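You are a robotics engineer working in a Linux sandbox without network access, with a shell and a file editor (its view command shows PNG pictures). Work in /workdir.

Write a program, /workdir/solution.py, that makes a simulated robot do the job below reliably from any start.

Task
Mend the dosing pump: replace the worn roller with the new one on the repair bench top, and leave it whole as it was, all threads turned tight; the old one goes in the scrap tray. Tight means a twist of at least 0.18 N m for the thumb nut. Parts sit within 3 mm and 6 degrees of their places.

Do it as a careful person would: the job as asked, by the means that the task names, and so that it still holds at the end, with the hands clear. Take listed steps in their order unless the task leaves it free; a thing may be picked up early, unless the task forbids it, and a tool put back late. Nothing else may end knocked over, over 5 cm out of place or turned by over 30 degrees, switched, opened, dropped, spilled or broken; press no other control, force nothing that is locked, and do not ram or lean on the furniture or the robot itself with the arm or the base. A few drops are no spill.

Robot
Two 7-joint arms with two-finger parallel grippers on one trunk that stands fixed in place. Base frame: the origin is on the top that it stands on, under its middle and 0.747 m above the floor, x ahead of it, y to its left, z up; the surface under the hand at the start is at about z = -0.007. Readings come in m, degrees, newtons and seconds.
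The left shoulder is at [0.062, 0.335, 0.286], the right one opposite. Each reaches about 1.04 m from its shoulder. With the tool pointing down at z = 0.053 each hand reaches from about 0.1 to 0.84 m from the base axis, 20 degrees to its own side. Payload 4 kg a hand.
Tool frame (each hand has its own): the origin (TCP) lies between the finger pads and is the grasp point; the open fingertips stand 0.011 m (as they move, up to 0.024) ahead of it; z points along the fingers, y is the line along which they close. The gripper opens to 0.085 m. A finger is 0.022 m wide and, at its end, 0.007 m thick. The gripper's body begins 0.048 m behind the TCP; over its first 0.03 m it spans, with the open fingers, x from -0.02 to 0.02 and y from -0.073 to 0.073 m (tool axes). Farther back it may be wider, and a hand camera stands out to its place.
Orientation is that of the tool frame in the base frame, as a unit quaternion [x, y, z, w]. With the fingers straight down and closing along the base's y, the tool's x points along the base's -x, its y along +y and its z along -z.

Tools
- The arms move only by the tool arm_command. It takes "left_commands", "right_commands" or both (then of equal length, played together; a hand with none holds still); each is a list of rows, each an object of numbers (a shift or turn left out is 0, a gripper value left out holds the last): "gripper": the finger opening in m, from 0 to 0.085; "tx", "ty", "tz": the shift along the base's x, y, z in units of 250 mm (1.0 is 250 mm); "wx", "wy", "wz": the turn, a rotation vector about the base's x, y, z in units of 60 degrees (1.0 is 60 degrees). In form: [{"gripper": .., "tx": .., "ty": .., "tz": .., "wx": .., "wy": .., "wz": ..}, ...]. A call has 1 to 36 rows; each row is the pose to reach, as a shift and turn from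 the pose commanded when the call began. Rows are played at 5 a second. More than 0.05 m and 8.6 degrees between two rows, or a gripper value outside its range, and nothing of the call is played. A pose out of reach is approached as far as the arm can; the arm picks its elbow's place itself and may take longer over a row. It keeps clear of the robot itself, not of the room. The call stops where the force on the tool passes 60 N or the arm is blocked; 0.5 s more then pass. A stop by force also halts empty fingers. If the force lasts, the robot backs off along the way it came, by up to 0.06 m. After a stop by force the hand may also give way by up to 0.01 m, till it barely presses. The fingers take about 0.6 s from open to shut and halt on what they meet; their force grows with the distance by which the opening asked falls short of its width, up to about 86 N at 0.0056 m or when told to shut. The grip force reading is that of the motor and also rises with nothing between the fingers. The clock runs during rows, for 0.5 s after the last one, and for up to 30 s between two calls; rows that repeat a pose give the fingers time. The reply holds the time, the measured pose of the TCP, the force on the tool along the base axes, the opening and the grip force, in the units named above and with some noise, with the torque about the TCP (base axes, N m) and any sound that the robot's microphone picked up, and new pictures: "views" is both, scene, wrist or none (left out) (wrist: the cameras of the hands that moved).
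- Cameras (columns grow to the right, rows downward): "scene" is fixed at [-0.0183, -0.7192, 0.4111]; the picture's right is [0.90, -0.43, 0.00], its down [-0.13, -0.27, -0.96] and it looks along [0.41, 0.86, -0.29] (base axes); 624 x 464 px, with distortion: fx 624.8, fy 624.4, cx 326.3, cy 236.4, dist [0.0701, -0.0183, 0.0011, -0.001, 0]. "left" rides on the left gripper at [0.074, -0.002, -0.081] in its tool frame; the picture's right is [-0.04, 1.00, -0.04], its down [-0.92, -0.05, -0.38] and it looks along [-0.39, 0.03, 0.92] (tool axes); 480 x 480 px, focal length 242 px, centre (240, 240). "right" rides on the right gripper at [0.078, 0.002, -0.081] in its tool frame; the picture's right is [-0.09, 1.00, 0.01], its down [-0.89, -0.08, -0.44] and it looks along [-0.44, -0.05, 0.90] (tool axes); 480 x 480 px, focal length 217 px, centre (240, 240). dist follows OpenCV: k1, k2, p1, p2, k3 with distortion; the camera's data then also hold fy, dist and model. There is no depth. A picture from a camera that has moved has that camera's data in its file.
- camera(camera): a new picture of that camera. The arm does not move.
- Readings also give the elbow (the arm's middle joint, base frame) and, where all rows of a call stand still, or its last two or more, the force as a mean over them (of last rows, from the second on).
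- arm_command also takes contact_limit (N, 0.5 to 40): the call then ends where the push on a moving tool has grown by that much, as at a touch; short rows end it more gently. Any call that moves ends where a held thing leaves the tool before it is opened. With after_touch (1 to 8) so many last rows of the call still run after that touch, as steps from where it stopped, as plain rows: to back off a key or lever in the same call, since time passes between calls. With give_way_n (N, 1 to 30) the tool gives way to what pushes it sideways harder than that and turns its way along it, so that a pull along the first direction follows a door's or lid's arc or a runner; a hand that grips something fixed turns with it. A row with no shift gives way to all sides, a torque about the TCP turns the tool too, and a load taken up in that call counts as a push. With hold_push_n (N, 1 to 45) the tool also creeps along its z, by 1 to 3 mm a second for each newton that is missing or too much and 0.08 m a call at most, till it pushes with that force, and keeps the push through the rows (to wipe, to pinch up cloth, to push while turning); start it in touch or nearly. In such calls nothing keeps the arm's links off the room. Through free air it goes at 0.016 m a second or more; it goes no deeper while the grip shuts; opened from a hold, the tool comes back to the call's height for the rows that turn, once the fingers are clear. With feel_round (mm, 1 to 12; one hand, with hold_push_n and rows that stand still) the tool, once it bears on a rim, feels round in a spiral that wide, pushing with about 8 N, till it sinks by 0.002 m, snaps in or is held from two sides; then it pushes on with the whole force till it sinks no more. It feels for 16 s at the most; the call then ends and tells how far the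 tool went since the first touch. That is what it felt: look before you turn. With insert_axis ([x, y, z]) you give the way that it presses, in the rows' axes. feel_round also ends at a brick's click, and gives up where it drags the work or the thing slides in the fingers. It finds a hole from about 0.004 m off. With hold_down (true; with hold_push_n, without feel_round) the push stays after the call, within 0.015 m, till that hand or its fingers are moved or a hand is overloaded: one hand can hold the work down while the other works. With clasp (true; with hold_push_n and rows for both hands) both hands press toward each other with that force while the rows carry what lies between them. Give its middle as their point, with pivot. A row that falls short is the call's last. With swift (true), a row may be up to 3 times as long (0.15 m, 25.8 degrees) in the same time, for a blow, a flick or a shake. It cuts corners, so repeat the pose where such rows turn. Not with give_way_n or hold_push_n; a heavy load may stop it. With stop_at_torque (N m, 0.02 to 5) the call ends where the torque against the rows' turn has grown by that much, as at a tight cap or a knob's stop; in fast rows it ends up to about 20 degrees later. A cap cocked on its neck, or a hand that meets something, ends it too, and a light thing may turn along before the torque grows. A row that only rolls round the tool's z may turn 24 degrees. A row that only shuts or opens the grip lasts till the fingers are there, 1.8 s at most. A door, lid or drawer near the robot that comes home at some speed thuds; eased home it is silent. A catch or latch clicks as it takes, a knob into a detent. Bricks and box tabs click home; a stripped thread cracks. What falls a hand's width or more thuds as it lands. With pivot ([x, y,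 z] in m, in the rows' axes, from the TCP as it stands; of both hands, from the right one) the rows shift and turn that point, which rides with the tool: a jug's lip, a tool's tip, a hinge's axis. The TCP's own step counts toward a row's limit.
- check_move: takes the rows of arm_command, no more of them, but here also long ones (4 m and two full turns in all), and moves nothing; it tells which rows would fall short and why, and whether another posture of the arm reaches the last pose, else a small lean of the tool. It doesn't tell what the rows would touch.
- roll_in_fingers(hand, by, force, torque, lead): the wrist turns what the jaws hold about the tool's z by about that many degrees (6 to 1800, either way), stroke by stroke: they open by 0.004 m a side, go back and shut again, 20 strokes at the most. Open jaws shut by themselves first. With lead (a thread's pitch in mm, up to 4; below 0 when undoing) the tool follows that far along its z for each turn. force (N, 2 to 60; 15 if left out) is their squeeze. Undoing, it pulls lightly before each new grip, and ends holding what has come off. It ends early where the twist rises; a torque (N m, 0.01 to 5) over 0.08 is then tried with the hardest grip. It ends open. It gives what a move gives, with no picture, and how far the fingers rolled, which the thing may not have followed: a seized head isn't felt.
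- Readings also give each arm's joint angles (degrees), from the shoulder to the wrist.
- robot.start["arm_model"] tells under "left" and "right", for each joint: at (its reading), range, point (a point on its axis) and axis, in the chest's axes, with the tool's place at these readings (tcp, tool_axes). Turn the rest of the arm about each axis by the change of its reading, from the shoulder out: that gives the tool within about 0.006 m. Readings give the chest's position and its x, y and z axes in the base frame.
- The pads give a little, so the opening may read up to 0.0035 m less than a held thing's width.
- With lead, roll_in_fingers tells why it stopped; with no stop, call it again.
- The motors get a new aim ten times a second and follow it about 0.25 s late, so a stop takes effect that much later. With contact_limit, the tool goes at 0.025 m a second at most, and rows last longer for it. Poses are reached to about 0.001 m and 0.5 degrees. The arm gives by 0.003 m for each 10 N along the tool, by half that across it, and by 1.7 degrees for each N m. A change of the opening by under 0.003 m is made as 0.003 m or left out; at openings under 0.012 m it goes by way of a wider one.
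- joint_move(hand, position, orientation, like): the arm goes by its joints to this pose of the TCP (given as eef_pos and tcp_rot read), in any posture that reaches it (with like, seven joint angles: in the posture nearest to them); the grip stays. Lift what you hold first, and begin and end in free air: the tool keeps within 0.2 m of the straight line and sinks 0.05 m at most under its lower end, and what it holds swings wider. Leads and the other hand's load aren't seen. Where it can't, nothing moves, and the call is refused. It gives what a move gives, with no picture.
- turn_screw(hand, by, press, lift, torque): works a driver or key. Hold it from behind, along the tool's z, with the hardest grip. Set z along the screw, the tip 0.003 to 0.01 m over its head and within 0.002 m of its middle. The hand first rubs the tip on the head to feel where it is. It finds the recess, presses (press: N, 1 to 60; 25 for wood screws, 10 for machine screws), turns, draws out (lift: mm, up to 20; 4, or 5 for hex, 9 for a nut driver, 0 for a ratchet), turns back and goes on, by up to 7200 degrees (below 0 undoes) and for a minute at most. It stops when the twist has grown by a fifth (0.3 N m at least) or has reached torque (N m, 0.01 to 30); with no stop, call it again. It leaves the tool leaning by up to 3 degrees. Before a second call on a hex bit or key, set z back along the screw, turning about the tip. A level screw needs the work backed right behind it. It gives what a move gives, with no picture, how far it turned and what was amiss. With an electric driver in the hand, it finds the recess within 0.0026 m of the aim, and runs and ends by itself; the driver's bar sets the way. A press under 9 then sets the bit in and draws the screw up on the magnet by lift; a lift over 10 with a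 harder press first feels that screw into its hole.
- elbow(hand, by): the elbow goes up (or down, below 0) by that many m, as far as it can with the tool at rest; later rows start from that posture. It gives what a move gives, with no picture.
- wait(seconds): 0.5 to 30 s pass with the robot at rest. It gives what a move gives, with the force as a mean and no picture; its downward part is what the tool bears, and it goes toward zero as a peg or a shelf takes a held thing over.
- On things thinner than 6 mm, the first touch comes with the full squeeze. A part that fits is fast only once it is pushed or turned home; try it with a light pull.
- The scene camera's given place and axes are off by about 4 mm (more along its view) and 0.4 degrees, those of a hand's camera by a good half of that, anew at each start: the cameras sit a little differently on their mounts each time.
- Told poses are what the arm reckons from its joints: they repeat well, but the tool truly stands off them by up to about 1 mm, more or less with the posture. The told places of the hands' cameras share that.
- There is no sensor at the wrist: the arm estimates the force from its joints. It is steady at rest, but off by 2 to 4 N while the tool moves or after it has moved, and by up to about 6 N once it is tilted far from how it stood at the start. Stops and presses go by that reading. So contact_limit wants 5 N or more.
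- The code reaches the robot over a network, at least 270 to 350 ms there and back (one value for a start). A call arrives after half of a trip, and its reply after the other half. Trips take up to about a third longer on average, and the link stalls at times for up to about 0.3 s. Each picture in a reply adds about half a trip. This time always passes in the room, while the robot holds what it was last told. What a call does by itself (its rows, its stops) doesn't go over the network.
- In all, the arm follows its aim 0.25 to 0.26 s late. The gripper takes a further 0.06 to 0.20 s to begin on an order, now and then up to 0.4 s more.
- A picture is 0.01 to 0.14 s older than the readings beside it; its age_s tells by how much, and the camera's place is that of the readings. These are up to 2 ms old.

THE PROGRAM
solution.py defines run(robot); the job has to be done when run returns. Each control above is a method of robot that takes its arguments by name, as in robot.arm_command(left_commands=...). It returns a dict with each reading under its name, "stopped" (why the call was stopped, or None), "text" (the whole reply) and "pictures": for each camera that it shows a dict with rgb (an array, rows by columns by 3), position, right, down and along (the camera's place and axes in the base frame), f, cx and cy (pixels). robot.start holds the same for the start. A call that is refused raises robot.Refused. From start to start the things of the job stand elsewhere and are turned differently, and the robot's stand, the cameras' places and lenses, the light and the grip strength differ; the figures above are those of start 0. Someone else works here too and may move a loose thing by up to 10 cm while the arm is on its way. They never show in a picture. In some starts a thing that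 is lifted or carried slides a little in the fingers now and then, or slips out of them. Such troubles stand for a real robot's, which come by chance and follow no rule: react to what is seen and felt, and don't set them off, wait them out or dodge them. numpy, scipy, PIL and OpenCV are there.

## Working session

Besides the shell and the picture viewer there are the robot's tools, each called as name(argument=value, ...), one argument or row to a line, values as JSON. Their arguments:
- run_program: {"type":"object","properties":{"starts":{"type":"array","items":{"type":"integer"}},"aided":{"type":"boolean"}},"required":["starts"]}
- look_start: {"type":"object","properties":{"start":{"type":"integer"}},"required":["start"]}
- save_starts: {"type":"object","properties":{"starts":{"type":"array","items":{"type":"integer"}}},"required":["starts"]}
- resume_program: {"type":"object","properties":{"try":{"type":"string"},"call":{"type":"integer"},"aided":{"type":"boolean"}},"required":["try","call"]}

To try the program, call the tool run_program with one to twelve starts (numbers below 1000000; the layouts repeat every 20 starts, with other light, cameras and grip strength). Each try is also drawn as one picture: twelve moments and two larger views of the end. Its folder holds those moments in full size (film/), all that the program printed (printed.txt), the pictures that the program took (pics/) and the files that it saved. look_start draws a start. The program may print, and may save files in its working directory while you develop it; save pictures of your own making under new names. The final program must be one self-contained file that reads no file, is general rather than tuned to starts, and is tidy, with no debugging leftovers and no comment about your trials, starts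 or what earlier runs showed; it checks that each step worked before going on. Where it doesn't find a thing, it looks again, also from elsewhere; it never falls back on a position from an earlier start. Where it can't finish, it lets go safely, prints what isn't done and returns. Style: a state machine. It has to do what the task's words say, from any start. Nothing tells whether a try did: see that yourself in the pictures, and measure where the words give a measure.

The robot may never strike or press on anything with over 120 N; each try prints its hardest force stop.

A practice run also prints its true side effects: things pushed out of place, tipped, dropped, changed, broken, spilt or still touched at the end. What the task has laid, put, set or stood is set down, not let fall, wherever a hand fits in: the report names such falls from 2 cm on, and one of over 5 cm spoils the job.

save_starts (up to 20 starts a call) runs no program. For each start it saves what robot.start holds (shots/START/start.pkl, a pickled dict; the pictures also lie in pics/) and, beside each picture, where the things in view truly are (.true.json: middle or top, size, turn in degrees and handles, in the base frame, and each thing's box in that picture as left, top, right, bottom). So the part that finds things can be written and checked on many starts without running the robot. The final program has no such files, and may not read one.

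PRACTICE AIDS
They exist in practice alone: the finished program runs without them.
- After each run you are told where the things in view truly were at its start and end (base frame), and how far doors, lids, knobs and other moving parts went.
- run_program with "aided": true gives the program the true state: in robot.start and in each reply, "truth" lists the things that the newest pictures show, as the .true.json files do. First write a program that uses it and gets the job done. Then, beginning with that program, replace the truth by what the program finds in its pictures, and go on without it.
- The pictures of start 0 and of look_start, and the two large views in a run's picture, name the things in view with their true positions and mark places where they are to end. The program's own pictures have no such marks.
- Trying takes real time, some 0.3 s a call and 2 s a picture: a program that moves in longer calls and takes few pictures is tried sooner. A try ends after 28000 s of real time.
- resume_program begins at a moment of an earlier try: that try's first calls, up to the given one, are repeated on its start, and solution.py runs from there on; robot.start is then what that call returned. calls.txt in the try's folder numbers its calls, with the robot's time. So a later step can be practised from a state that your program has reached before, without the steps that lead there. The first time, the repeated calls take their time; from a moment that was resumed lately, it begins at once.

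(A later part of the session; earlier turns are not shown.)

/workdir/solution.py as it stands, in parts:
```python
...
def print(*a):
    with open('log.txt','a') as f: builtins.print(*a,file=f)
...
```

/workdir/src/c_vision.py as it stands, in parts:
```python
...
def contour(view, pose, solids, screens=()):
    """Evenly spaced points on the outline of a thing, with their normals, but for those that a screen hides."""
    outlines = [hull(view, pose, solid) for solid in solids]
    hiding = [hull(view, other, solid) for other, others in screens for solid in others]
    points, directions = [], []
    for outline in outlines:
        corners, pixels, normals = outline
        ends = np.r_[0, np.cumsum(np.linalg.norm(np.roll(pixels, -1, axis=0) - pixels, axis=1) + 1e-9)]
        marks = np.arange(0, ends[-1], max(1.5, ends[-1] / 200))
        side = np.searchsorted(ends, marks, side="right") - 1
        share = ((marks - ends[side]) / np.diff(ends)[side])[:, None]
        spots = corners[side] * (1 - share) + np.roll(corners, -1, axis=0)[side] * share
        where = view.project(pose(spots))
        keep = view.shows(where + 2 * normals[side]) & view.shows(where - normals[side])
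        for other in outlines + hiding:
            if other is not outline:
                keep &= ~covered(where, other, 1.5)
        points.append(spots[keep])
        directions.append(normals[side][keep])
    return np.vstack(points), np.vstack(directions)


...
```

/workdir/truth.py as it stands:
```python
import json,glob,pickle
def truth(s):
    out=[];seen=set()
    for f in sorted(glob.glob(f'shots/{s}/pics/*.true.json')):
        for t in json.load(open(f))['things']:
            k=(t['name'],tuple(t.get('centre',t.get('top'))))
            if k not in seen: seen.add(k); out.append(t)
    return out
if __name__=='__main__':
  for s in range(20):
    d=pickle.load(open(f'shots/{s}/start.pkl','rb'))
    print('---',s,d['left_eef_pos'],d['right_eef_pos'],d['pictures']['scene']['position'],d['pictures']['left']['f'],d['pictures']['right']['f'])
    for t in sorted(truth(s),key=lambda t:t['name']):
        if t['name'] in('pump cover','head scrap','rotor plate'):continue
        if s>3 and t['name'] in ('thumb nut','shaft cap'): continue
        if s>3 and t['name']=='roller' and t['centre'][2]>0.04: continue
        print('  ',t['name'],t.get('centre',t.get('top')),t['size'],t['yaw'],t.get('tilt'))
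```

```bash
cd /workdir && cat dev/dv.py dev/t1.py dev/core0.py
```

```text
import sys,glob,json,pickle,re,time
sys.path.insert(0,'/workdir')
exec(''.join(open(f).read() for f in sorted(glob.glob('/workdir/src/*.py'))))
from truth import truth
np.set_printoptions(precision=2,suppress=True,linewidth=200)
def startof(run): return int(re.search(r'start(\d+)',run).group(1))
def loadpic(f):
    p=json.load(open(f[:-4]+'.json'));p['rgb']=cv2.imread(f)[:,:,::-1].copy();return p
def camtool(s,h):
    d=pickle.load(open(f'/workdir/shots/{s}/start.pkl','rb'));p=d['pictures'][h]
    return Pose(p['position'],Rot.from_matrix(np.c_[p['right'],p['down'],p['along']])).inverse()*Pose(d[h+'_eef_pos'],Rot.from_quat(d[h+'_tcp_rot']))
def loadview(f,mount=None,opening=0.085):
    p=loadpic(f);h=f.split('_')[-1][:-4]
    if h=='scene':return View(p)
    tool=Pose(p['position'],Rot.from_matrix(np.c_[p['right'],p['down'],p['along']]))*camtool(startof(f),h)
    v=View(p,mount,tool,opening);v.file=f;return v
def truepump(s):
    T=truth(s%20);b=[t for t in T if t['name']=='pump body'][0]
    P=np.array([t['centre'] for t in T if t['name']=='thumb nut']);c=P.mean(0)
    return Pose([c[0],c[1],b['foot_top_z'][0]],turn(b['yaw']-90),(b['size'][0]+b['size'][1])/0.337)
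def draw(v,things,half=None,size=500,mask=False):
    pts=[v.project(t[0](contour(v,t[0],t[1],[u[:2] for u in things[:i]])[0])) for i,t in enumerate(things) if t[2]]
    pts=np.vstack(pts);c=(pts.min(0)+pts.max(0))/2 if len(pts) else np.array([240,240]);half=half or (np.ptp(pts,axis=0).max()/2+8 if len(pts) else 240)
    S=size/2/half;M=np.array([[S,0,size/2-S*c[0]],[0,S,size/2-S*c[1]]])
    rgb=v.rgb.copy()
    if mask: rgb[...,0]+=70*(1-v.maps['open'])
    im=np.ascontiguousarray(cv2.warpAffine(rgb,M,(size,size),flags=cv2.INTER_CUBIC).clip(0,255).astype(np.uint8)[:,:,::-1])
    for u in pts@M[:,:2].T+M[:,2]: cv2.circle(im,(int(round(u[0])),int(round(u[1]))),1 if S>3 else 0,(0,255,255),-1)
    return im
def sheet(ims,cols,out='/workdir/pics/m.png'):
    ims=list(ims)+[np.zeros_like(ims[0])]*(-len(ims)%cols)
    cv2.imwrite(out,np.vstack([np.hstack(ims[i:i+cols]) for i in range(0,len(ims),cols)]))
from dv import *
ims=[];D=[]
for run in sorted(glob.glob('/workdir/runs/010*')):
    s=startof(run);fs=[f for f in sorted(glob.glob(run+'/pics/*.png'))][9:13]
    mount=np.zeros(6);V=[loadview(f,mount) for f in fs];P=truepump(s)
    def scene(q):
        pump=Pose(q[:3],turn(q[3]),q[4]);d=q[14:]
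        nut=[Solid(d[0],d[1],0.041),Solid(0.006,0,0.028)]
        def sc(pose,a,b,z):
            return pose
        T=[(pump*Pose(STUDS[i]*d[2]+UP*(0.079+q[5+i])),NUT_SOLIDS[:1],'dark shade') for i in range(3)]
        T=[(t[0]*Pose([0,0,0.0345*(1-d[0])],None,d[0]),)+t[1:] for t in T]
        T+=[(t[0],NUT_SOLIDS[1:],None) for t in T[:3]]+[(pump*Pose(UP*0.074),COVER_SOLIDS,None),(pump,CLAMPS,None)]
        T+=[(pump*Pose([d[3],d[4]*sg,d[5]]),[TUBE_ENDS[i]],'warm shade') for i,sg in enumerate((1,-1))]
        T+=[(pump*Pose([0,0,d[6]+0.059*(1-d[7])],None,d[7]),[DECK],'green shade')]
        return T,q[8:14]
    T=truth(s);lift=[]
    for st in STUDS:
        n=min([t for t in T if t['name']=='thumb nut'],key=lambda t:span(t['centre'],P(st)));lift.append(((n['yaw']-P.yaw-90+1)%360)/360*0.001)
    g=[*P.pos,P.yaw,P.scale,*lift,0,0,0,0,0,0,1,0,1,0,0,0,0,1]
    sp=[.005,.005,.0001,3,.0005,.0005,.0005,.0005,.003,.003,.003,.005,.005,.005,.05,1,.05,.005,.005,.005,.005,.05]
    t=time.time();q,sup=fit_outlines(V,scene,g,sp,(10,6,4,2,2))
    print(s,(q[:2]-P.pos[:2])*1e3,'%.1f'%(q[3]-P.yaw),q[8:11]*1e3,np.degrees(q[11:14]),np.array(sup),'%.1fs'%(time.time()-t));D.append(np.r_[q[14:],q[5:8]-lift])
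    mount[:]=q[8:14]
    if s in(1,3):ims+=[draw(v,scene(q)[0],mask=True) for v in V[:3]]
np.set_printoptions(precision=4);print(np.mean(D,0),'\n',np.std(D,0));sheet(ims,3)
import numpy as np, cv2, time
from scipy.spatial.transform import Rotation as Rot
def wrap(a): return (a+180.0)%360.0-180.0
def unit(deg): return np.array([np.cos(np.radians(deg)),np.sin(np.radians(deg))])
def bearing(v): return float(np.degrees(np.arctan2(v[1],v[0])))
def tool_rot(heading,pitch=0.0):
    return Rot.from_euler('z',heading,degrees=True)*Rot.from_euler('x',180,degrees=True)*Rot.from_euler('y',pitch,degrees=True)
def extra(o): return [l[:200] for l in o['text'].split('\n') if not l.startswith(('left_','right_','chest','time','left joints','right joints'))]
def find(o,name): return [t for t in o.get('truth',[]) if t['name']==name]
class Arm:
    def __init__(s,robot,hand):
        s.robot=robot;s.hand=hand;s.side=1 if hand=='left' else -1
        s.shoulder=np.array([0.06,0.33*s.side]);s.t0=time.time()
        s.take(robot.start,None)
    def take(s,o,tag=''):
        h=s.hand
        s.o=o;s.pos=np.array(o[h+'_eef_pos']);s.rot=Rot.from_quat(o[h+'_tcp_rot']);s.width=o[h+'_gripper_width']
        s.force=np.array(o[h+'_force']);s.torque=np.array(o[h+'_torque']);s.joints=np.array(o[h+'_joint angles'])
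        s.heading=wrap(bearing(s.rot.apply([0,1,0]))+90)
        z=s.rot.apply([0,0,1]);s.pitch=float(np.degrees(np.arctan2(z[:2]@unit(s.heading),-z[2])))
        if tag is not None:
            print('%s %s t=%.1f/%.0f'%(h[0],tag,o['time_s'],time.time()-s.t0),(s.pos*1000).round(1).tolist(),'h%.1f p%.1f r%.1f'%(s.heading,s.pitch,np.degrees(s.rot.apply([0,1,0])[2])),'w%.1f gf%.0f'%(s.width*1000,o[h+'_gripper_force']),'F',s.force.tolist(),'Tz',s.torque[2],'q',s.joints.round().astype(int).tolist(),o['stopped'] or '',extra(o) or '')
        return o
    def row(s,pos,rot,grip=None):
        v=np.r_[(np.asarray(pos)-s.pos)/0.25,(rot*s.rot.inv()).as_rotvec(degrees=True)/60]
        r=dict(zip(('tx','ty','tz','wx','wy','wz'),map(float,v)))
        if grip is not None:r['gripper']=float(grip)
        return r
    def send(s,rows,tag='mv',**k):
        return s.take(s.robot.arm_command(**{s.hand+'_commands':rows},**k),tag)
    def outward(s,p): return bearing(np.asarray(p)[:2]-s.shoulder)
    def move(s,pos,heading=None,pitch=0.0,grip=None,step=0.04,tag='mv',**k):
        pos=np.asarray(pos,float)
        heading=s.heading if heading is None else heading
        while True:
            a0,a1=s.outward(s.pos),s.outward(pos)
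            now=-s.side*s.joints[6];now+=wrap(s.heading-a0-now)
            turn=wrap(heading-a1)-now+wrap(a1-a0)
            if abs(wrap(turn))<15: turn=wrap(turn)
            n=int(max(1,np.ceil(np.linalg.norm(pos-s.pos)/step),np.ceil((np.hypot(turn,pitch-s.pitch)+1)/7.8)))
            rows=[s.row(s.pos+(pos-s.pos)*f,tool_rot(s.heading+turn*f,s.pitch+(pitch-s.pitch)*f),grip) for f in np.arange(1,n+1)/n]
            o=s.send(rows[:36],tag,**k)
            if n<=36 or o['stopped']:return o
    def shift(s,d,n=1,hold=0,tag='shift',**k):
        d=np.asarray(d,float)
        rows=[dict(zip(('tx','ty','tz'),map(float,d*min(i,n)/n/0.25))) for i in range(1,n+hold+1)]
        return s.send(rows,tag,**k)
    def grip(s,w,n=1): return s.send([{'gripper':float(w)}]*n,'grip')
    def spin(s,deg,step=23.5,**k):
        n=int(np.ceil(abs(deg)/step));z=-s.rot.apply([0,0,1])
        return s.send([dict(zip(('wx','wy','wz'),map(float,z*deg*i/n/60))) for i in range(1,n+1)],'spin',**k)
    def posture(s,pos,heading):
        a=s.outward(pos);r=np.linalg.norm(np.asarray(pos)[:2]-s.shoulder);h=pos[2]+0.31-0.286
        d=min(np.hypot(r,h),0.73);q4=np.degrees(np.arccos((d*d-0.421**2-0.314**2)/(2*0.421*0.314)))
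        q2=np.degrees(np.arctan2(r,h)-np.arcsin(0.314*np.sin(np.radians(q4))/d))
        like=[-s.side*a,q2,0,q4,0,180-q2-q4,-s.side*wrap(heading-a)]
        return s.take(s.robot.joint_move(hand=s.hand,position=[float(v) for v in pos],orientation=tool_rot(heading).as_quat().tolist(),like=[float(v) for v in like]),'joint')
    def pic(s):
        o=s.robot.camera(camera=s.hand);s.truth=o.get('truth',[]);return o['pictures'][s.hand]
import builtins
def print(*a):
    with open('log.txt','a') as f: builtins.print(*a,file=f)
```

```bash
cd /workdir && sed -i "s#f'shots/#f'/workdir/shots/#g" truth.py && cd dev && python3 t1.py
```

```text
1 [0.34 1.15] -0.5 [ 0.89  2.33 -1.78] [ 0.36 -0.09  0.05] [0.91 0.9  0.91 1.   1.   0.99] 0.7s
10 [-0.62 -0.09] -0.3 [-1.99  1.    1.68] [-0.06  0.2  -0.1 ] [0.88 0.93 0.91 0.98 0.96 0.98] 0.6sTraceback (most recent call last):
  File "/workdir/dev/t1.py", line 22, in <module>
    t=time.time();q,sup=fit_outlines(V,scene,g,sp,(10,6,4,2,2))
                        ~~~~~~~~~~~~^^^^^^^^^^^^^^^^^^^^^^^^^^^
  File "<string>", line 286, in fit_outlines
  File "<string>", line 246, in contour
IndexError: index 72 is out of bounds for axis 0 with size 72
```

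```bash
cd /workdir && cat dev/exp1.py; cat solution.py | tail -80; python3 -c "
from truth import truth
for t in truth(0): print(t)"
```

```text
def ahead(w): return 0.0245-0.0571*(1-np.sqrt(1-((w/2-0.005)/0.0571)**2))
def run(robot):
    arms={h:Arm(robot,h) for h in('left','right')}
    for a in arms.values(): a.move([*a.pos[:2],0.38])
    T=list(robot.start['truth'])
    for a in arms.values():
        a.posture([0.42,0.30*a.side,0.38],90*a.side);a.pic();T+=a.truth
    T={'truth':T}
    c=np.array(find(T,'shaft cap')[0]['centre'][:2]);body=find(T,'pump body')[0]
    z0=body['foot_top_z'][0];s=body['size'][1]/0.170;front=body['yaw']-90
    nuts=[];[nuts.append(t) for t in find(T,'thumb nut') if all(t['centre']!=n['centre'] for n in nuts)]
    tray=np.array(find(T,'head scrap')[0]['top']);new=np.array([t for t in find(T,'roller') if t['centre'][2]<0.04][0]['centre'][:2])
    a=arms['left' if c[1]>0 else 'right'];out=a.outward(c)
    H=lambda h:z0+s*h
    safe=H(0.127)+0.075
    if c[0]<0.4: spots=[(0.30,-0.27),(0.37,-0.29),(0.44,-0.30),(0.36,-0.42),(0.47,-0.38),(0.25,-0.34)]
    else: spots=[(0.50,0.17),(0.57,0.17),(0.64,0.17),(0.38,0.17),(0.47,0.25),(0.55,0.25)]
    def show(*names):
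        for n in names: print('   TRUE',n,[(t['centre'],t['yaw'],t['tilt']) for t in a.truth if t['name']==n])
    def views(p,z,rhos=(-90,0,90),name=None):
        o=a.outward(p)
        for rho in rhos:
            a.move([*(np.array(p)-0.035*unit(o+rho)),z],o+rho,0,grip=0.085);a.pic()
        if name:show(name)
    def park(p,drop,w,name):
        a.move([*a.pos[:2],safe]);a.pic();show(name)
        a.move([*p,safe],a.heading+wrap(a.outward(p)-a.outward(a.pos)))
        a.move([*p,drop+0.006]);a.shift([0,0,-0.012],n=8,contact_limit=6,tag='touch');a.pic();show(name)
        pose=(a.pos.copy(),a.heading)
        a.grip(w+0.014);a.shift([0,0,0.05],n=3);a.grip(0.085);a.pic();show(name);a.move([*p,safe])
        return pose
    def take(p,tip,w,heading,name,squeeze=0.004):
        a.move([*p,safe],heading,grip=w+0.014)
        a.move([*p,tip+ahead(w)+0.015],heading)
        a.move([*p,tip+ahead(w)],heading,contact_limit=8)
        a.grip(w-squeeze);a.pic();show(name)
    views(c,H(0.19))
    homes=[];parks=[]
    for i,n in enumerate(nuts):
        p=np.array(n['centre'][:2]);w=0.025*s;o=a.outward(p)
        take(p,n['foot_top_z'][1]-0.011*s,w,o-110,'thumb nut')
        for k in range(16):
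            a.spin(230)
            z=a.pos[2]
            if k>=6:
                a.shift([0,0,0.003],tag='pull')
                if a.pos[2]-z>0.002:break
            a.grip(w+0.008)
            a.spin(-230);a.move([*p,z+0.00064],o-110);a.grip(w-0.003)
        a.pic();show('thumb nut');homes.append(a.pos.copy())
        a.shift([0,0,0.02],n=4,contact_limit=10);a.move([*a.pos[:2],safe],o)
        parks.append(park(spots[i],H(0.041-0.011)+ahead(w),w,'thumb nut'))
    views(c,H(0.19))
    hd=front+180*round(wrap(out-front)/180)
    parts=[('pump cover',0.074,0.112,0.027),('shaft cap',0.108,0.111,0.017),('rotor plate',0.091,0.099,0.019)]
    for i,(name,foot,tip,w) in enumerate(parts):
        take(c,H(tip),w*s,hd,name,0.006);homes.append(a.pos.copy())
        for k in range(4):a.shift([0,0,0.004],n=2,tag='lift')
        a.shift([0,0,0.02],n=4);a.pic();show('pump body')
        parks.append(park(spots[3+i],H(tip-foot)+ahead(w*s),w*s,name))
        views(spots[3+i],H(0.15),(-60,60))
        a.move([*a.pos[:2],safe])
        views(c,H(0.16))
    a.move([*(c-0.01*unit(out)),H(0.16)],out,35);a.pic()
    p=c+0.0255*s*unit(front)
    take(p,H(0.079),0.02*s,hd,'worn roller');rh=a.pos.copy()
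    a.shift([0,0,0.035],n=7,contact_limit=20);a.move([*a.pos[:2],safe]);a.pic()
    far=np.linalg.norm(tray[:2]-a.shoulder)>0.68
    a.move([*tray[:2],safe],a.outward(tray),20*far);a.move([*tray[:2],H(0.055)],a.outward(tray),20*far)
    a.shift([0,0,-0.025],n=12,contact_limit=6,tag='touch');a.grip(0.035);a.shift([0,0,0.08],n=3);a.pic();show('worn roller');a.shift([0,0,0.08],n=3)
    a.move([*new,safe],a.outward(new))
    views(new,H(0.16),(-60,60))
    new=np.array([t for t in a.truth if t['name']=='roller' and t['centre'][2]<0.04][0]['centre'][:2])
    take(new,H(0.014),0.02*s,hd,'roller');a.move([*a.pos[:2],safe]);a.pic()
    def fit(home,depth,w,name,lim=8):
        a.move([*home[:2],safe],hd);a.move(home+[0,0,depth],hd);a.move(home+[0,0,depth],hd);a.pic();show(name)
        a.shift([0,0,-depth-0.012],n=20,contact_limit=lim,tag='insert');a.pic();show(name)
        if a.pos[2]>home[2]+0.0015:
            a.send([{}]*10,'feel',hold_push_n=15,feel_round=4);a.pic();show(name)
        a.send([{}]*10,'push',hold_push_n=40 if name=='shaft cap' else 10);print(a.pos-home)
        a.grip(w+0.014);a.move([*a.pos[:2],safe]);a.pic();show(name)
    fit(rh,0.04,0.02*s,'roller')
    views(c,H(0.16))
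    for i in (2,1,0):
        name,foot,tip,w=parts[i];pos,h=parks[3+i]
        take(pos[:2],pos[2]-ahead(w*s),w*s,h,name,0.006);a.move([*a.pos[:2],safe])
        fit(homes[3+i],(0.03,0.015,0.03)[i],w*s,name)
    for i in range(1):
        pos,h=parks[i];w=0.025*s;p=homes[i][:2];o=a.outward(p)
        take(pos[:2],pos[2]-ahead(w),w,h,'thumb nut');a.move([*a.pos[:2],safe])
        a.move([*p,safe],o+110);a.move(homes[i]+[0,0,0.015],o+110)
        a.shift([0,0,-0.03],n=15,contact_limit=6,tag='insert');a.pic();show('thumb nut')
        for k in range(7):
            a.spin(-230);z=a.pos[2];a.pic();show('thumb nut')
            a.grip(w+0.008);a.spin(230);a.move([*p,z-0.0005],o+110);a.grip(w-0.003)
        a.take(robot.roll_in_fingers(hand=a.hand,by=1800,lead=1,torque=0.25),'roll');a.pic();show('thumb nut','pump body')
import numpy as np, cv2, time
from scipy.spatial.transform import Rotation as Rot
def wrap(a): return (a+180.0)%360.0-180.0
def unit(deg): return np.array([np.cos(np.radians(deg)),np.sin(np.radians(deg))])
def bearing(v): return float(np.degrees(np.arctan2(v[1],v[0])))
def tool_rot(heading,pitch=0.0):
    return Rot.from_euler('z',heading,degrees=True)*Rot.from_euler('x',180,degrees=True)*Rot.from_euler('y',pitch,degrees=True)
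def extra(o): return [l[:200] for l in o['text'].split('\n') if not l.startswith(('left_','right_','chest','time','left joints','right joints'))]
def find(o,name): return [t for t in o.get('truth',[]) if t['name']==name]
class Arm:
    def __init__(s,robot,hand):
        s.robot=robot;s.hand=hand;s.side=1 if hand=='left' else -1
        s.shoulder=np.array([0.06,0.33*s.side]);s.t0=time.time()
        s.take(robot.start,None)
    def take(s,o,tag=''):
        h=s.hand
        s.o=o;s.pos=np.array(o[h+'_eef_pos']);s.rot=Rot.from_quat(o[h+'_tcp_rot']);s.width=o[h+'_gripper_width']
        s.force=np.array(o[h+'_force']);s.torque=np.array(o[h+'_torque']);s.joints=np.array(o[h+'_joint angles'])
        s.heading=wrap(bearing(s.rot.apply([0,1,0]))+90)
        z=s.rot.apply([0,0,1]);s.pitch=float(np.degrees(np.arctan2(z[:2]@unit(s.heading),-z[2])))
        if tag is not None:
            print('%s %s t=%.1f/%.0f'%(h[0],tag,o['time_s'],time.time()-s.t0),(s.pos*1000).round(1).tolist(),'h%.1f p%.1f r%.1f'%(s.heading,s.pitch,np.degrees(s.rot.apply([0,1,0])[2])),'w%.1f gf%.0f'%(s.width*1000,o[h+'_gripper_force']),'F',s.force.tolist(),'Tz',s.torque[2],'q',s.joints.round().astype(int).tolist(),o['stopped'] or '',extra(o) or '')
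        return o
    def row(s,pos,rot,grip=None):
        v=np.r_[(np.asarray(pos)-s.pos)/0.25,(rot*s.rot.inv()).as_rotvec(degrees=True)/60]
        r=dict(zip(('tx','ty','tz','wx','wy','wz'),map(float,v)))
        if grip is not None:r['gripper']=float(grip)
        return r
    def send(s,rows,tag='mv',**k):
        return s.take(s.robot.arm_command(**{s.hand+'_commands':rows},**k),tag)
    def outward(s,p): return bearing(np.asarray(p)[:2]-s.shoulder)
    def move(s,pos,heading=None,pitch=0.0,grip=None,step=0.04,tag='mv',**k):
        pos=np.asarray(pos,float)
        heading=s.heading if heading is None else heading
        while True:
            a0,a1=s.outward(s.pos),s.outward(pos)
            now=-s.side*s.joints[6];now+=wrap(s.heading-a0-now)
            turn=wrap(heading-a1)-now+wrap(a1-a0)
            if abs(wrap(turn))<15: turn=wrap(turn)
            n=int(max(1,np.ceil(np.linalg.norm(pos-s.pos)/step),np.ceil((np.hypot(turn,pitch-s.pitch)+1)/7.8)))
            rows=[s.row(s.pos+(pos-s.pos)*f,tool_rot(s.heading+turn*f,s.pitch+(pitch-s.pitch)*f),grip) for f in np.arange(1,n+1)/n]
            o=s.send(rows[:36],tag,**k)
            if n<=36 or o['stopped']:return o
    def shift(s,d,n=1,hold=0,tag='shift',**k):
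        d=np.asarray(d,float)
        rows=[dict(zip(('tx','ty','tz'),map(float,d*min(i,n)/n/0.25))) for i in range(1,n+hold+1)]
        return s.send(rows,tag,**k)
    def grip(s,w,n=1): return s.send([{'gripper':float(w)}]*n,'grip')
    def spin(s,deg,step=23.5,**k):
        n=int(np.ceil(abs(deg)/step));z=-s.rot.apply([0,0,1])
        return s.send([dict(zip(('wx','wy','wz'),map(float,z*deg*i/n/60))) for i in range(1,n+1)],'spin',**k)
    def posture(s,pos,heading):
        a=s.outward(pos);r=np.linalg.norm(np.asarray(pos)[:2]-s.shoulder);h=pos[2]+0.31-0.286
        d=min(np.hypot(r,h),0.73);q4=np.degrees(np.arccos((d*d-0.421**2-0.314**2)/(2*0.421*0.314)))
        q2=np.degrees(np.arctan2(r,h)-np.arcsin(0.314*np.sin(np.radians(q4))/d))
        like=[-s.side*a,q2,0,q4,0,180-q2-q4,-s.side*wrap(heading-a)]
        return s.take(s.robot.joint_move(hand=s.hand,position=[float(v) for v in pos],orientation=tool_rot(heading).as_quat().tolist(),like=[float(v) for v in like]),'joint')
    def pic(s):
        o=s.robot.camera(camera=s.hand);s.truth=o.get('truth',[]);return o['pictures'][s.hand]
import builtins
def print(*a):
    with open('log.txt','a') as f: builtins.print(*a,file=f)
def run(robot):
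    a=Arm(robot,'left');b=Arm(robot,'right');b.move([*b.pos[:2],0.4]);b.move([0.3,-0.5,0.4],b.heading-45)
    a.move([*a.pos[:2],0.3])
    n=find(robot.start,'thumb nut')[-1];p=np.array(n['centre'][:2]);o=a.outward(p);w=n['size'][0];z=n['foot_top_z'][1]+0.013
    a.posture([*p,0.25],o-110);a.pic()
    def show(): print('   TRUE',[(t['centre'],t['yaw']) for t in a.o['truth'] if t['name']=='pump body' or np.linalg.norm(np.array(t.get('centre',[0,0])[:2])-p)<0.01])
    a.move([*p,z+0.02],grip=w+0.01);a.move([*p,z]);a.grip(w-0.003);show()
    a.spin(200);show();a.grip(w+0.008);a.spin(30);a.grip(w-0.003)
    a.spin(-230,stop_at_torque=0.2);show();a.take(robot.wait(seconds=0.5),'wait')
    a.grip(w+0.008);a.spin(30);a.grip(w-0.003);a.spin(100);show()
    a.take(robot.roll_in_fingers(hand='left',by=360,lead=1,torque=0.3),'roll');show();print(a.o['text'].split('\n')[-4:])
    a.move([*p,z],o+40)
    for sq in (0.002,0.003,0.004,0.006,0.02):
        a.grip(w-sq)
        for i in range(4):
            a.spin(-4,step=1);show()
        a.grip(w+0.008)
{'name': 'roller', 'centre': [0.412, -0.19, 0.006], 'size': [0.02, 0.02, 0.026], 'yaw': -104.0, 'tilt': 0, 'foot_top_z': [-0.007, 0.019], 'box': [51, 90, 78, 110]}
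{'name': 'roller', 'centre': [0.304, -0.146, 0.071], 'size': [0.02, 0.02, 0.026], 'yaw': -84.0, 'tilt': 0, 'foot_top_z': [0.058, 0.084]}
{'name': 'roller', 'centre': [0.299, -0.102, 0.071], 'size': [0.02, 0.02, 0.026], 'yaw': -84.0, 'tilt': 0, 'foot_top_z': [0.058, 0.084]}
{'name': 'rotor plate', 'centre': [0.282, -0.126, 0.092], 'size': [0.059, 0.053, 0.016], 'yaw': -84.0, 'tilt': 0, 'foot_top_z': [0.084, 0.1]}
{'name': 'pump cover', 'centre': [0.3, -0.124, 0.093], 'size': [0.128, 0.121, 0.053], 'yaw': -84.0, 'tilt': 0, 'foot_top_z': [0.067, 0.12], 'box': [68, 0, 90, 30]}
{'name': 'shaft cap', 'centre': [0.289, -0.126, 0.108], 'size': [0.017, 0.017, 0.014], 'yaw': -84.0, 'tilt': 0, 'foot_top_z': [0.101, 0.115]}
{'name': 'thumb nut', 'centre': [0.351, -0.119, 0.092], 'size': [0.025, 0.025, 0.041], 'yaw': -84.0, 'tilt': 0, 'foot_top_z': [0.072, 0.113], 'box': [37, 0, 84, 24]}
{'name': 'thumb nut', 'centre': [0.251, -0.075, 0.094], 'size': [0.025, 0.025, 0.041], 'yaw': -58.0, 'tilt': 0, 'foot_top_z': [0.074, 0.115]}
{'name': 'thumb nut', 'centre': [0.263, -0.183, 0.092], 'size': [0.025, 0.025, 0.041], 'yaw': -84.0, 'tilt': 0, 'foot_top_z': [0.072, 0.113]}
{'name': 'worn roller', 'centre': [0.263, -0.128, 0.071], 'size': [0.02, 0.02, 0.026], 'yaw': -84.0, 'tilt': 0, 'foot_top_z': [0.058, 0.084]}
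{'name': 'head scrap', 'top': [0.358, 0.172, -0.003], 'size': [0.108, 0.088], 'yaw': -97.0}
{'name': 'leaflet', 'centre': [0.602, -0.06, 0.124], 'size': [0.415, 0.19, 0.262], 'yaw': -88.0, 'tilt': 0, 'foot_top_z': [-0.007, 0.255], 'box': [0, 159, 379, 417]}
{'name': 'pump body', 'centre': [0.287, -0.126, 0.052], 'size': [0.167, 0.17, 0.116], 'yaw': -84.0, 'tilt': 0, 'foot_top_z': [-0.007, 0.11], 'box': [14, 0, 181, 73]}
{'name': 'scrap tray', 'centre': [0.358, 0.172, 0.008], 'size': [0.114, 0.093, 0.028], 'yaw': -97.0, 'tilt': 0, 'foot_top_z': [-0.007, 0.022], 'box': [293, 0, 406, 90]}
{'name': 'leaflet', 'centre': [0.855, -0.103, 0.124], 'size': [0.415, 0.19, 0.262], 'yaw': 85.0, 'tilt': 0, 'foot_top_z': [-0.007, 0.255], 'box': [35, 401, 298, 480]}
```

```bash
cd /workdir && python3 - <<'E'
s=open('src/c_vision.py').read()
s=s.replace("marks = np.arange(0, ends[-1], max(1.5, ends[-1] / 200))","marks = np.linspace(0, ends[-1], int(np.clip(ends[-1] / 1.5, 1, 200)), endpoint=False)")
open('src/c_vision.py','w').write(s)
E
cd dev && python3 t1.py
```

```text
1 [0.34 1.15] -0.5 [ 0.9   2.31 -1.8 ] [ 0.36 -0.09  0.05] [0.91 0.91 0.9  1.   1.   0.99] 0.5s
10 [-0.62 -0.09] -0.3 [-1.99  1.01  1.68] [-0.06  0.2  -0.09] [0.88 0.93 0.91 0.98 0.93 0.98] 0.5s
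11 [-0.33  0.02] -0.4 [1.09 1.19 0.69] [ 0.05 -0.05 -0.13] [0.9  0.9  0.9  0.96 1.   0.98] 0.6s
12 [-0.53  0.72] 0.5 [ 0.19 -2.89 10.71] [-0.01 -0.11 -0.12] [0.91 0.87 0.89 0.93 0.96 0.99] 0.6s
13 [-0.23 -0.2 ] -0.1 [-1.7  -3.32 -7.56] [ 0.01 -0.04 -0.31] [0.92 0.88 0.9  0.99 0.97 0.99] 0.6s
2 [-0.19 -0.14] 0.0 [0.14 0.18 1.86] [-0.    0.1  -0.03] [0.85 0.91 0.9  1.   0.98 0.96] 0.6s
3 [ 0.74 -0.36] 0.5 [0.06 0.93 1.92] [-0.01  0.03 -0.31] [0.9  0.89 0.89 0.96 0.99 0.99] 0.6s
7 [-0.35 -0.12] -0.5 [ 0.65  0.61 -2.41] [-0.1  -0.1   0.17] [0.93 0.9  0.89 0.99 0.96 0.99] 0.6s
8 [-0.43 -0.24] -0.1 [-1.29 -1.93  2.33] [0.09 0.07 0.1 ] [0.87 0.91 0.89 1.   0.96 0.99] 0.6s
9 [-0.21  0.53] -0.3 [-2.56  1.08 -0.72] [-0.09  0.07 -0.05] [0.91 0.89 0.87 0.99 0.98 0.97] 0.6s
[ 0.9872  0.      0.9938 -0.0057  0.0024 -0.0001 -0.0005  1.014   0.0002 -0.0001 -0.0001] 
 [0.009  0.     0.0036 0.0004 0.0001 0.0006 0.0005 0.0043 0.0002 0.0003 0.0003]
```

View /workdir/pics/m.png

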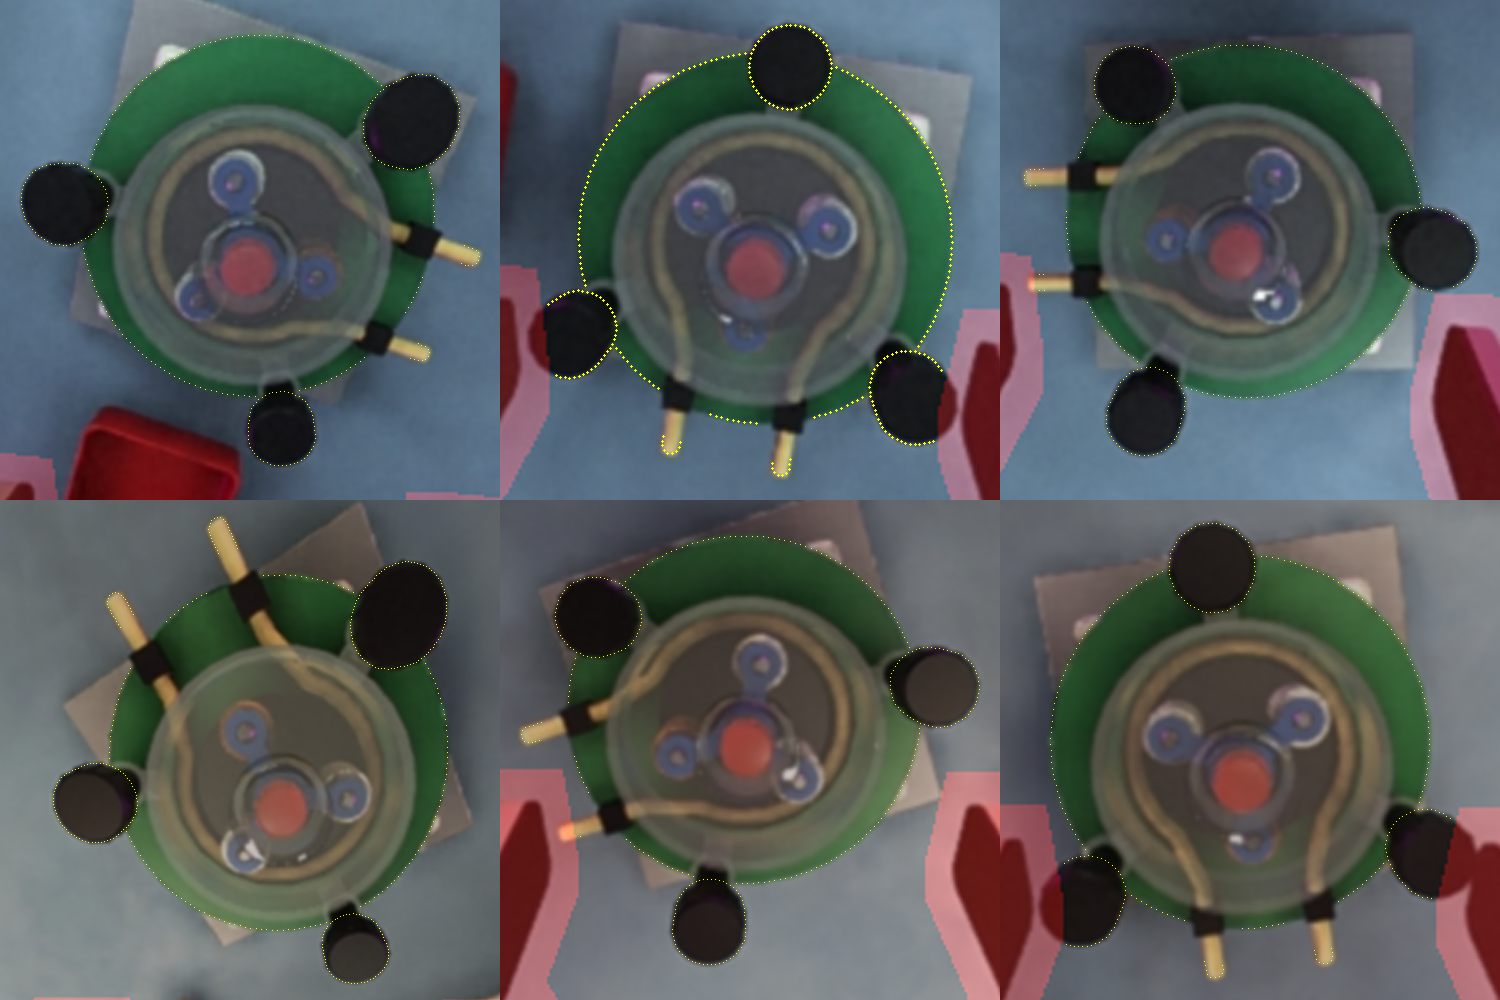

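```bash
cd /workdir && python3 -c "
from truth import truth
import numpy as np
for s in range(20):
    T=truth(s);g=lambda n:[t for t in T if t['name']==n]
    try:
        b=g('pump body')[0];P=np.array([t['centre'] for t in g('thumb nut')]);r=np.linalg.norm((P-P.mean(0))[:,:2],axis=1).mean();z0=b['foot_top_z'][0]
        print(s,b['size'],z0,'r %.4f'%r,'%.3f %.3f %.3f'%(r/0.0627,(b['size'][0]+b['size'][1])/.337,b['size'][2]/.116),g('pump cover')[0]['size'],g('thumb nut')[0]['size'],g('rotor plate')[0]['size'],g('worn roller')[0]['size'],g('shaft cap')[0]['size'], len(P))
    except Exception as e: print(s,e)
"; cat runs/010_start12/pics/$(ls runs/010_start12/pics | grep json | grep -v true | sed -n 10p); echo; ls runs/010_start12/pics | head -50; cat shots/12/pics/000_left.json
```

```text
0 [0.167, 0.17, 0.116] -0.007 r 0.0629 1.003 1.000 1.000 [0.128, 0.121, 0.053] [0.025, 0.025, 0.041] [0.059, 0.053, 0.016] [0.02, 0.02, 0.026] [0.017, 0.017, 0.014] 3
1 [0.164, 0.167, 0.114] -0.007 r 0.0617 0.985 0.982 0.983 [0.125, 0.119, 0.052] [0.024, 0.024, 0.041] [0.058, 0.052, 0.015] [0.019, 0.019, 0.025] [0.016, 0.016, 0.014] 3
2 [0.18, 0.183, 0.125] -0.006 r 0.0678 1.082 1.077 1.078 [0.137, 0.13, 0.057] [0.026, 0.026, 0.044] [0.063, 0.057, 0.017] [0.021, 0.021, 0.027] [0.018, 0.018, 0.015] 3
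3 [0.17, 0.173, 0.118] -0.01 r 0.0643 1.025 1.018 1.017 [0.13, 0.123, 0.054] [0.025, 0.025, 0.042] [0.06, 0.054, 0.016] [0.02, 0.02, 0.026] [0.017, 0.017, 0.014] 3
4 [0.182, 0.186, 0.127] -0.007 r 0.0687 1.096 1.092 1.095 [0.139, 0.132, 0.058] [0.027, 0.027, 0.045] [0.064, 0.058, 0.017] [0.021, 0.021, 0.028] [0.018, 0.018, 0.015] 3
5 [0.18, 0.183, 0.125] -0.001 r 0.0679 1.083 1.077 1.078 [0.137, 0.13, 0.057] [0.026, 0.026, 0.044] [0.064, 0.057, 0.017] [0.021, 0.021, 0.028] [0.018, 0.018, 0.015] 3
6 [0.182, 0.185, 0.126] -0.004 r 0.0686 1.094 1.089 1.086 [0.139, 0.132, 0.058] [0.027, 0.027, 0.045] [0.064, 0.058, 0.017] [0.021, 0.021, 0.028] [0.018, 0.018, 0.015] 3
7 [0.162, 0.165, 0.112] -0.004 r 0.0609 0.971 0.970 0.966 [0.124, 0.117, 0.051] [0.024, 0.024, 0.04] [0.057, 0.051, 0.015] [0.019, 0.019, 0.025] [0.016, 0.016, 0.013] 3
8 [0.16, 0.163, 0.111] -0.005 r 0.0604 0.963 0.958 0.957 [0.122, 0.116, 0.051] [0.024, 0.024, 0.04] [0.056, 0.051, 0.015] [0.019, 0.019, 0.024] [0.016, 0.016, 0.013] 3
9 [0.169, 0.172, 0.117] -0.006 r 0.0636 1.014 1.012 1.009 [0.129, 0.122, 0.054] [0.025, 0.025, 0.042] [0.06, 0.054, 0.016] [0.02, 0.02, 0.026] [0.017, 0.017, 0.014] 3
10 [0.158, 0.161, 0.11] -0.004 r 0.0594 0.947 0.947 0.948 [0.121, 0.114, 0.05] [0.023, 0.023, 0.039] [0.056, 0.05, 0.015] [0.019, 0.019, 0.024] [0.016, 0.016, 0.013] 3
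11 [0.166, 0.169, 0.115] -0.001 r 0.0624 0.996 0.994 0.991 [0.127, 0.12, 0.053] [0.024, 0.024, 0.041] [0.059, 0.053, 0.016] [0.02, 0.02, 0.025] [0.017, 0.017, 0.014] 3
12 [0.161, 0.163, 0.111] -0.005 r 0.0605 0.965 0.961 0.957 [0.123, 0.116, 0.051] [0.024, 0.024, 0.04] [0.057, 0.051, 0.015] [0.019, 0.019, 0.025] [0.016, 0.016, 0.013] 3
13 [0.168, 0.171, 0.117] -0.007 r 0.0634 1.011 1.006 1.009 [0.129, 0.122, 0.053] [0.025, 0.025, 0.042] [0.059, 0.053, 0.016] [0.02, 0.02, 0.026] [0.017, 0.017, 0.014] 3
14 [0.18, 0.184, 0.125] -0.002 r 0.0683 1.089 1.080 1.078 [0.138, 0.131, 0.057] [0.027, 0.027, 0.045] [0.064, 0.057, 0.017] [0.021, 0.021, 0.028] [0.018, 0.018, 0.015] 3
15 [0.172, 0.175, 0.12] -0.003 r 0.0648 1.033 1.030 1.034 [0.132, 0.125, 0.055] [0.025, 0.025, 0.043] [0.061, 0.055, 0.016] [0.02, 0.02, 0.026] [0.017, 0.017, 0.014] 3
16 [0.162, 0.165, 0.113] -0.009 r 0.0613 0.978 0.970 0.974 [0.124, 0.118, 0.052] [0.024, 0.024, 0.04] [0.057, 0.052, 0.015] [0.019, 0.019, 0.025] [0.016, 0.016, 0.013] 3
17 [0.179, 0.182, 0.124] -0.008 r 0.0675 1.077 1.071 1.069 [0.137, 0.13, 0.057] [0.026, 0.026, 0.044] [0.063, 0.057, 0.017] [0.021, 0.021, 0.027] [0.018, 0.018, 0.015] 3
18 [0.175, 0.179, 0.122] -0.007 r 0.0664 1.059 1.050 1.052 [0.134, 0.127, 0.056] [0.026, 0.026, 0.043] [0.062, 0.056, 0.017] [0.021, 0.021, 0.027] [0.018, 0.018, 0.014] 3
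19 [0.164, 0.167, 0.114] -0.009 r 0.0616 0.983 0.982 0.983 [0.125, 0.119, 0.052] [0.024, 0.024, 0.041] [0.058, 0.052, 0.015] [0.019, 0.019, 0.025] [0.016, 0.016, 0.014] 3
{"position": [0.4869, -0.0253, 0.2712], "right": [0.4275, 0.9038, -0.0171], "down": [0.826, -0.3828, 0.4139], "along": [0.3675, -0.191, -0.9102], "f": 214.1, "cx": 240.0, "cy": 240.0, "age_s": 0.116}
000_left.json
000_left.png
000_right.json
000_right.png
000_scene.json
000_scene.png
006_left.json
006_left.png
010_right.json
010_right.png
011_scene.json
011_scene.png
015_right.json
015_right.png
017_right.json
017_right.png
020_right.json
020_right.png
023_right.json
023_right.png
025_right.json
025_right.png
028_right.json
028_right.png
030_right.json
030_right.png
033_right.json
033_right.png
048_right.json
048_right.png
064_right.json
064_right.png
079_right.json
079_right.png
094_right.json
094_right.png
{"position": [0.354, 0.1561, 0.3417], "right": [-0.0801, 0.9964, -0.029], "down": [0.8953, 0.0848, 0.4373], "along": [0.4382, 0.0091, -0.8989], "f": 221.8, "cx": 240.0, "cy": 240.0, "age_s": 0.105}
```

```bash
cd /workdir && ls runs/010_start12; head -30 runs/010_start12/log.txt | cut -c1-200; grep -n TRUE runs/010_start12/log.txt | head -3; grep -n TRUE runs/010_start13/log.txt | head -3; python3 -c "
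from truth import truth
for s in (12,13): print([t for t in truth(s) if t['name']=='roller' and t['centre'][2]<0.04])"; for s in 12 13; do cat runs/010_start$s/pics/000_right.json; echo; cat shots/$s/pics/000_right.json; echo; done
```

```text
calls.txt
film
film.png
log.txt
pics
printed.txt
solution.py
l mv t=1.5/1 [431.1, 158.6, 380.5] h179.9 p0.1 r-0.1 w85.2 gf0 F [-1.2, -0.9, -1.3] Tz 0.21 q [-5, 17, -41, 77, 11, 90, 145]  
r mv t=2.8/1 [490.6, -233.1, 380.6] h-180.0 p-0.2 r0.1 w85.2 gf0 F [1.6, -0.4, -1.0] Tz 0.02 q [-24, 28, -63, 71, 25, 95, 146]  
l joint t=15.9/7 [420.0, 299.5, 379.9] h89.8 p0.0 r0.2 w85.2 gf0 F [-0.6, -0.1, 0.4] Tz 0.14 q [4, 6, 0, 86, 0, 87, -94]  
l mv t=17.2/8 [420.6, 250.5, 380.1] h90.2 p-9.6 r-0.2 w85.2 gf0 F [-0.5, 0.2, 0.2] Tz 0.12 q [3, 7, -1, 87, -10, 86, -94]  
r joint t=30.9/15 [420.1, -299.8, 380.4] h-90.0 p0.1 r0.1 w85.2 gf0 F [0.4, -0.6, 0.4] Tz 0.02 q [5, 7, 0, 86, 0, 88, -95]  
r mv t=32.1/16 [420.0, -250.2, 380.4] h-90.0 p-10.0 r-0.2 w85.2 gf0 F [1.1, -0.8, 1.0] Tz 0.2 q [4, 6, 0, 87, -10, 86, -93]  
l mv t=37.4/20 [199.7, 650.1, 399.5] h149.7 p-0.5 r-0.2 w85.2 gf0 F [-1.9, -1.5, 0.4] Tz 0.17 q [-33, 5, 38, 85, -3, 91, -79]  
r mv t=39.5/21 [487.7, -97.1, 339.1] h-87.6 p8.1 r0.3 w85.2 gf0 F [1.1, -1.1, 1.3] Tz -0.07 q [30, 28, -6, 65, 9, 92, -122]  
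r mv t=44.4/24 [519.8, -36.3, 340.2] h32.9 p7.7 r0.1 w85.2 gf0 F [3.1, -0.6, 0.8] Tz 0.12 q [15, 30, -33, 65, 18, 82, -12]  
r mv t=49.2/26 [451.0, -38.6, 339.6] h152.5 p8.2 r-0.3 w85.2 gf0 F [1.0, -1.5, -0.2] Tz 0.03 q [4, 40, -63, 63, 26, 96, 95]  
r mv t=51.8/28 [560.3, -57.7, 190.0] h152.5 p0.1 r-0.2 w85.2 gf0 F [0.5, -0.6, 0.8] Tz 0.08 q [4, 52, -55, 68, 40, 80, 98]  
r mv t=55.5/30 [518.8, -41.3, 189.9] h72.4 p20.0 r0.2 w85.2 gf0 F [1.4, -0.1, -0.4] Tz 0.24 q [-4, 37, -46, 93, 18, 44, 30]  
r mv t=59.2/32 [514.5, -33.6, 191.0] h-7.6 p20.0 r0.1 w85.2 gf0 F [3.4, -0.4, 1.3] Tz 0.0 q [40, 29, -2, 94, 23, 46, -64]  
r mv t=62.9/34 [517.7, 8.0, 189.3] h-87.4 p-0.2 r-0.2 w85.2 gf0 F [1.3, -1.4, 0.8] Tz 0.02 q [41, 40, 8, 70, -6, 70, -120]  
r mv t=68.2/37 [411.5, 154.6, 200.0] h54.3 p-0.1 r0.2 w39.6 gf0 F [0.9, -0.4, 1.6] Tz 0.03 q [43, 47, -25, 59, 19, 78, -11]  
r mv t=70.2/39 [410.6, 153.1, 100.1] h54.0 p0.2 r0.1 w39.6 gf0 F [1.2, -1.2, 1.2] Tz 0.07 q [43, 52, -23, 68, 21, 63, -13]  
r mv t=73.8/40 [411.3, 153.8, 32.9] h54.0 p0.2 r0.1 w39.6 gf0 F [0.3, -0.1, 0.9] Tz -0.02 q [44, 57, -22, 71, 22, 56, -14]  
  HELD before [-0. -0. 26.] -41 0 0.0396 [0.411, 0.154, 0.007]
r grip t=75.3/41 [411.3, 153.9, 33.4] h54.0 p0.2 r0.1 w18.4 gf32 F [0.3, -0.1, 1.1] Tz 0.0 q [44, 57, -22, 71, 22, 56, -14]  
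  HELD grip [-0.  1. 26.] -42 0 0.0184 [0.412, 0.153, 0.007]
r mv t=77.2/43 [410.7, 153.9, 200.3] h54.0 p-0.2 r-0.4 w18.4 gf31 F [1.1, -0.2, 0.5] Tz -0.01 q [43, 47, -26, 59, 19, 78, -11]  
  HELD up [-0.  1. 26.] -42 1 0.0184 [0.411, 0.153, 0.174]
r mv t=79.1/45 [444.1, 97.3, 199.4] h84.0 p0.0 r0.0 w18.4 gf31 F [1.3, -0.5, 1.4] Tz 0.0 q [32, 45, -33, 66, 23, 75, 21]  
  HELD over [-1.  1. 26.] -42 0 0.0184 [0.445, 0.096, 0.173]
r mv t=80.9/47 [410.9, 154.6, 200.0] h54.4 p0.2 r0.1 w18.4 gf31 F [1.2, -1.5, 1.5] Tz 0.02 q [43, 46, -25, 60, 18, 77, -10]  
  HELD back [-1.  0. 26.] -42 0 0.0184 [0.411, 0.154, 0.174]
r mv t=82.7/48 [410.9, 153.7, 54.7] h54.0 p-0.0 r0.3 w18.4 gf31 F [1.4, 0.3, 0.6] Tz 0.08 q [43, 56, -23, 70, 22, 59, -14]  
  HELD down [ 0.  1. 27.] -42 0 0.0184 [0.412, 0.153, 0.028]
r shift t=85.5/51 [411.2, 154.5, 33.1] h54.0 p-0.1 r0.1 w18.4 gf31 F [2.0, -0.5, 1.7] Tz -0.02 q [43, 57, -22, 70, 23, 56, -15] stopped in row 9 (right hand): the force on the tool changed by as much 
r grip t=87.0/52 [411.1, 154.2, 33.0] h54.0 p-0.1 r0.1 w40.4 gf0 F [1.9, -0.6, 1.0] Tz -0.02 q [43, 57, -22, 71, 23, 56, -15]  
[{'name': 'roller', 'centre': [0.411, 0.154, 0.007], 'size': [0.019, 0.019, 0.025], 'yaw': 13.0, 'tilt': 0, 'foot_top_z': [-0.005, 0.019], 'box': [234, 168, 247, 184]}]
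[{'name': 'roller', 'centre': [0.285, 0.078, 0.006], 'size': [0.02, 0.02, 0.026], 'yaw': 20.0, 'tilt': 0, 'foot_top_z': [-0.007, 0.019], 'box': [105, 9, 131, 39]}]
{"position": [0.4105, -0.2379, 0.3921], "right": [-0.0395, 0.9991, -0.0151], "down": [0.9095, 0.0423, 0.4136], "along": [0.4139, 0.0026, -0.9103], "f": 214.1, "cx": 240.0, "cy": 240.0, "age_s": 0.122}
{"position": [0.4105, -0.2379, 0.3921], "right": [-0.0395, 0.9991, -0.0151], "down": [0.9095, 0.0423, 0.4136], "along": [0.4139, 0.0026, -0.9103], "f": 214.1, "cx": 240.0, "cy": 240.0, "age_s": 0.122}
{"position": [0.3524, -0.1514, 0.3834], "right": [0.0162, 0.999, 0.0425], "down": [0.8731, -0.0348, 0.4863], "along": [0.4873, 0.0292, -0.8728], "f": 197.0, "cx": 240.0, "cy": 240.0, "age_s": 0.017}
{"position": [0.3524, -0.1514, 0.3834], "right": [0.0162, 0.999, 0.0425], "down": [0.8731, -0.0348, 0.4863], "along": [0.4873, 0.0292, -0.8728], "f": 197.0, "cx": 240.0, "cy": 240.0, "age_s": 0.017}
```

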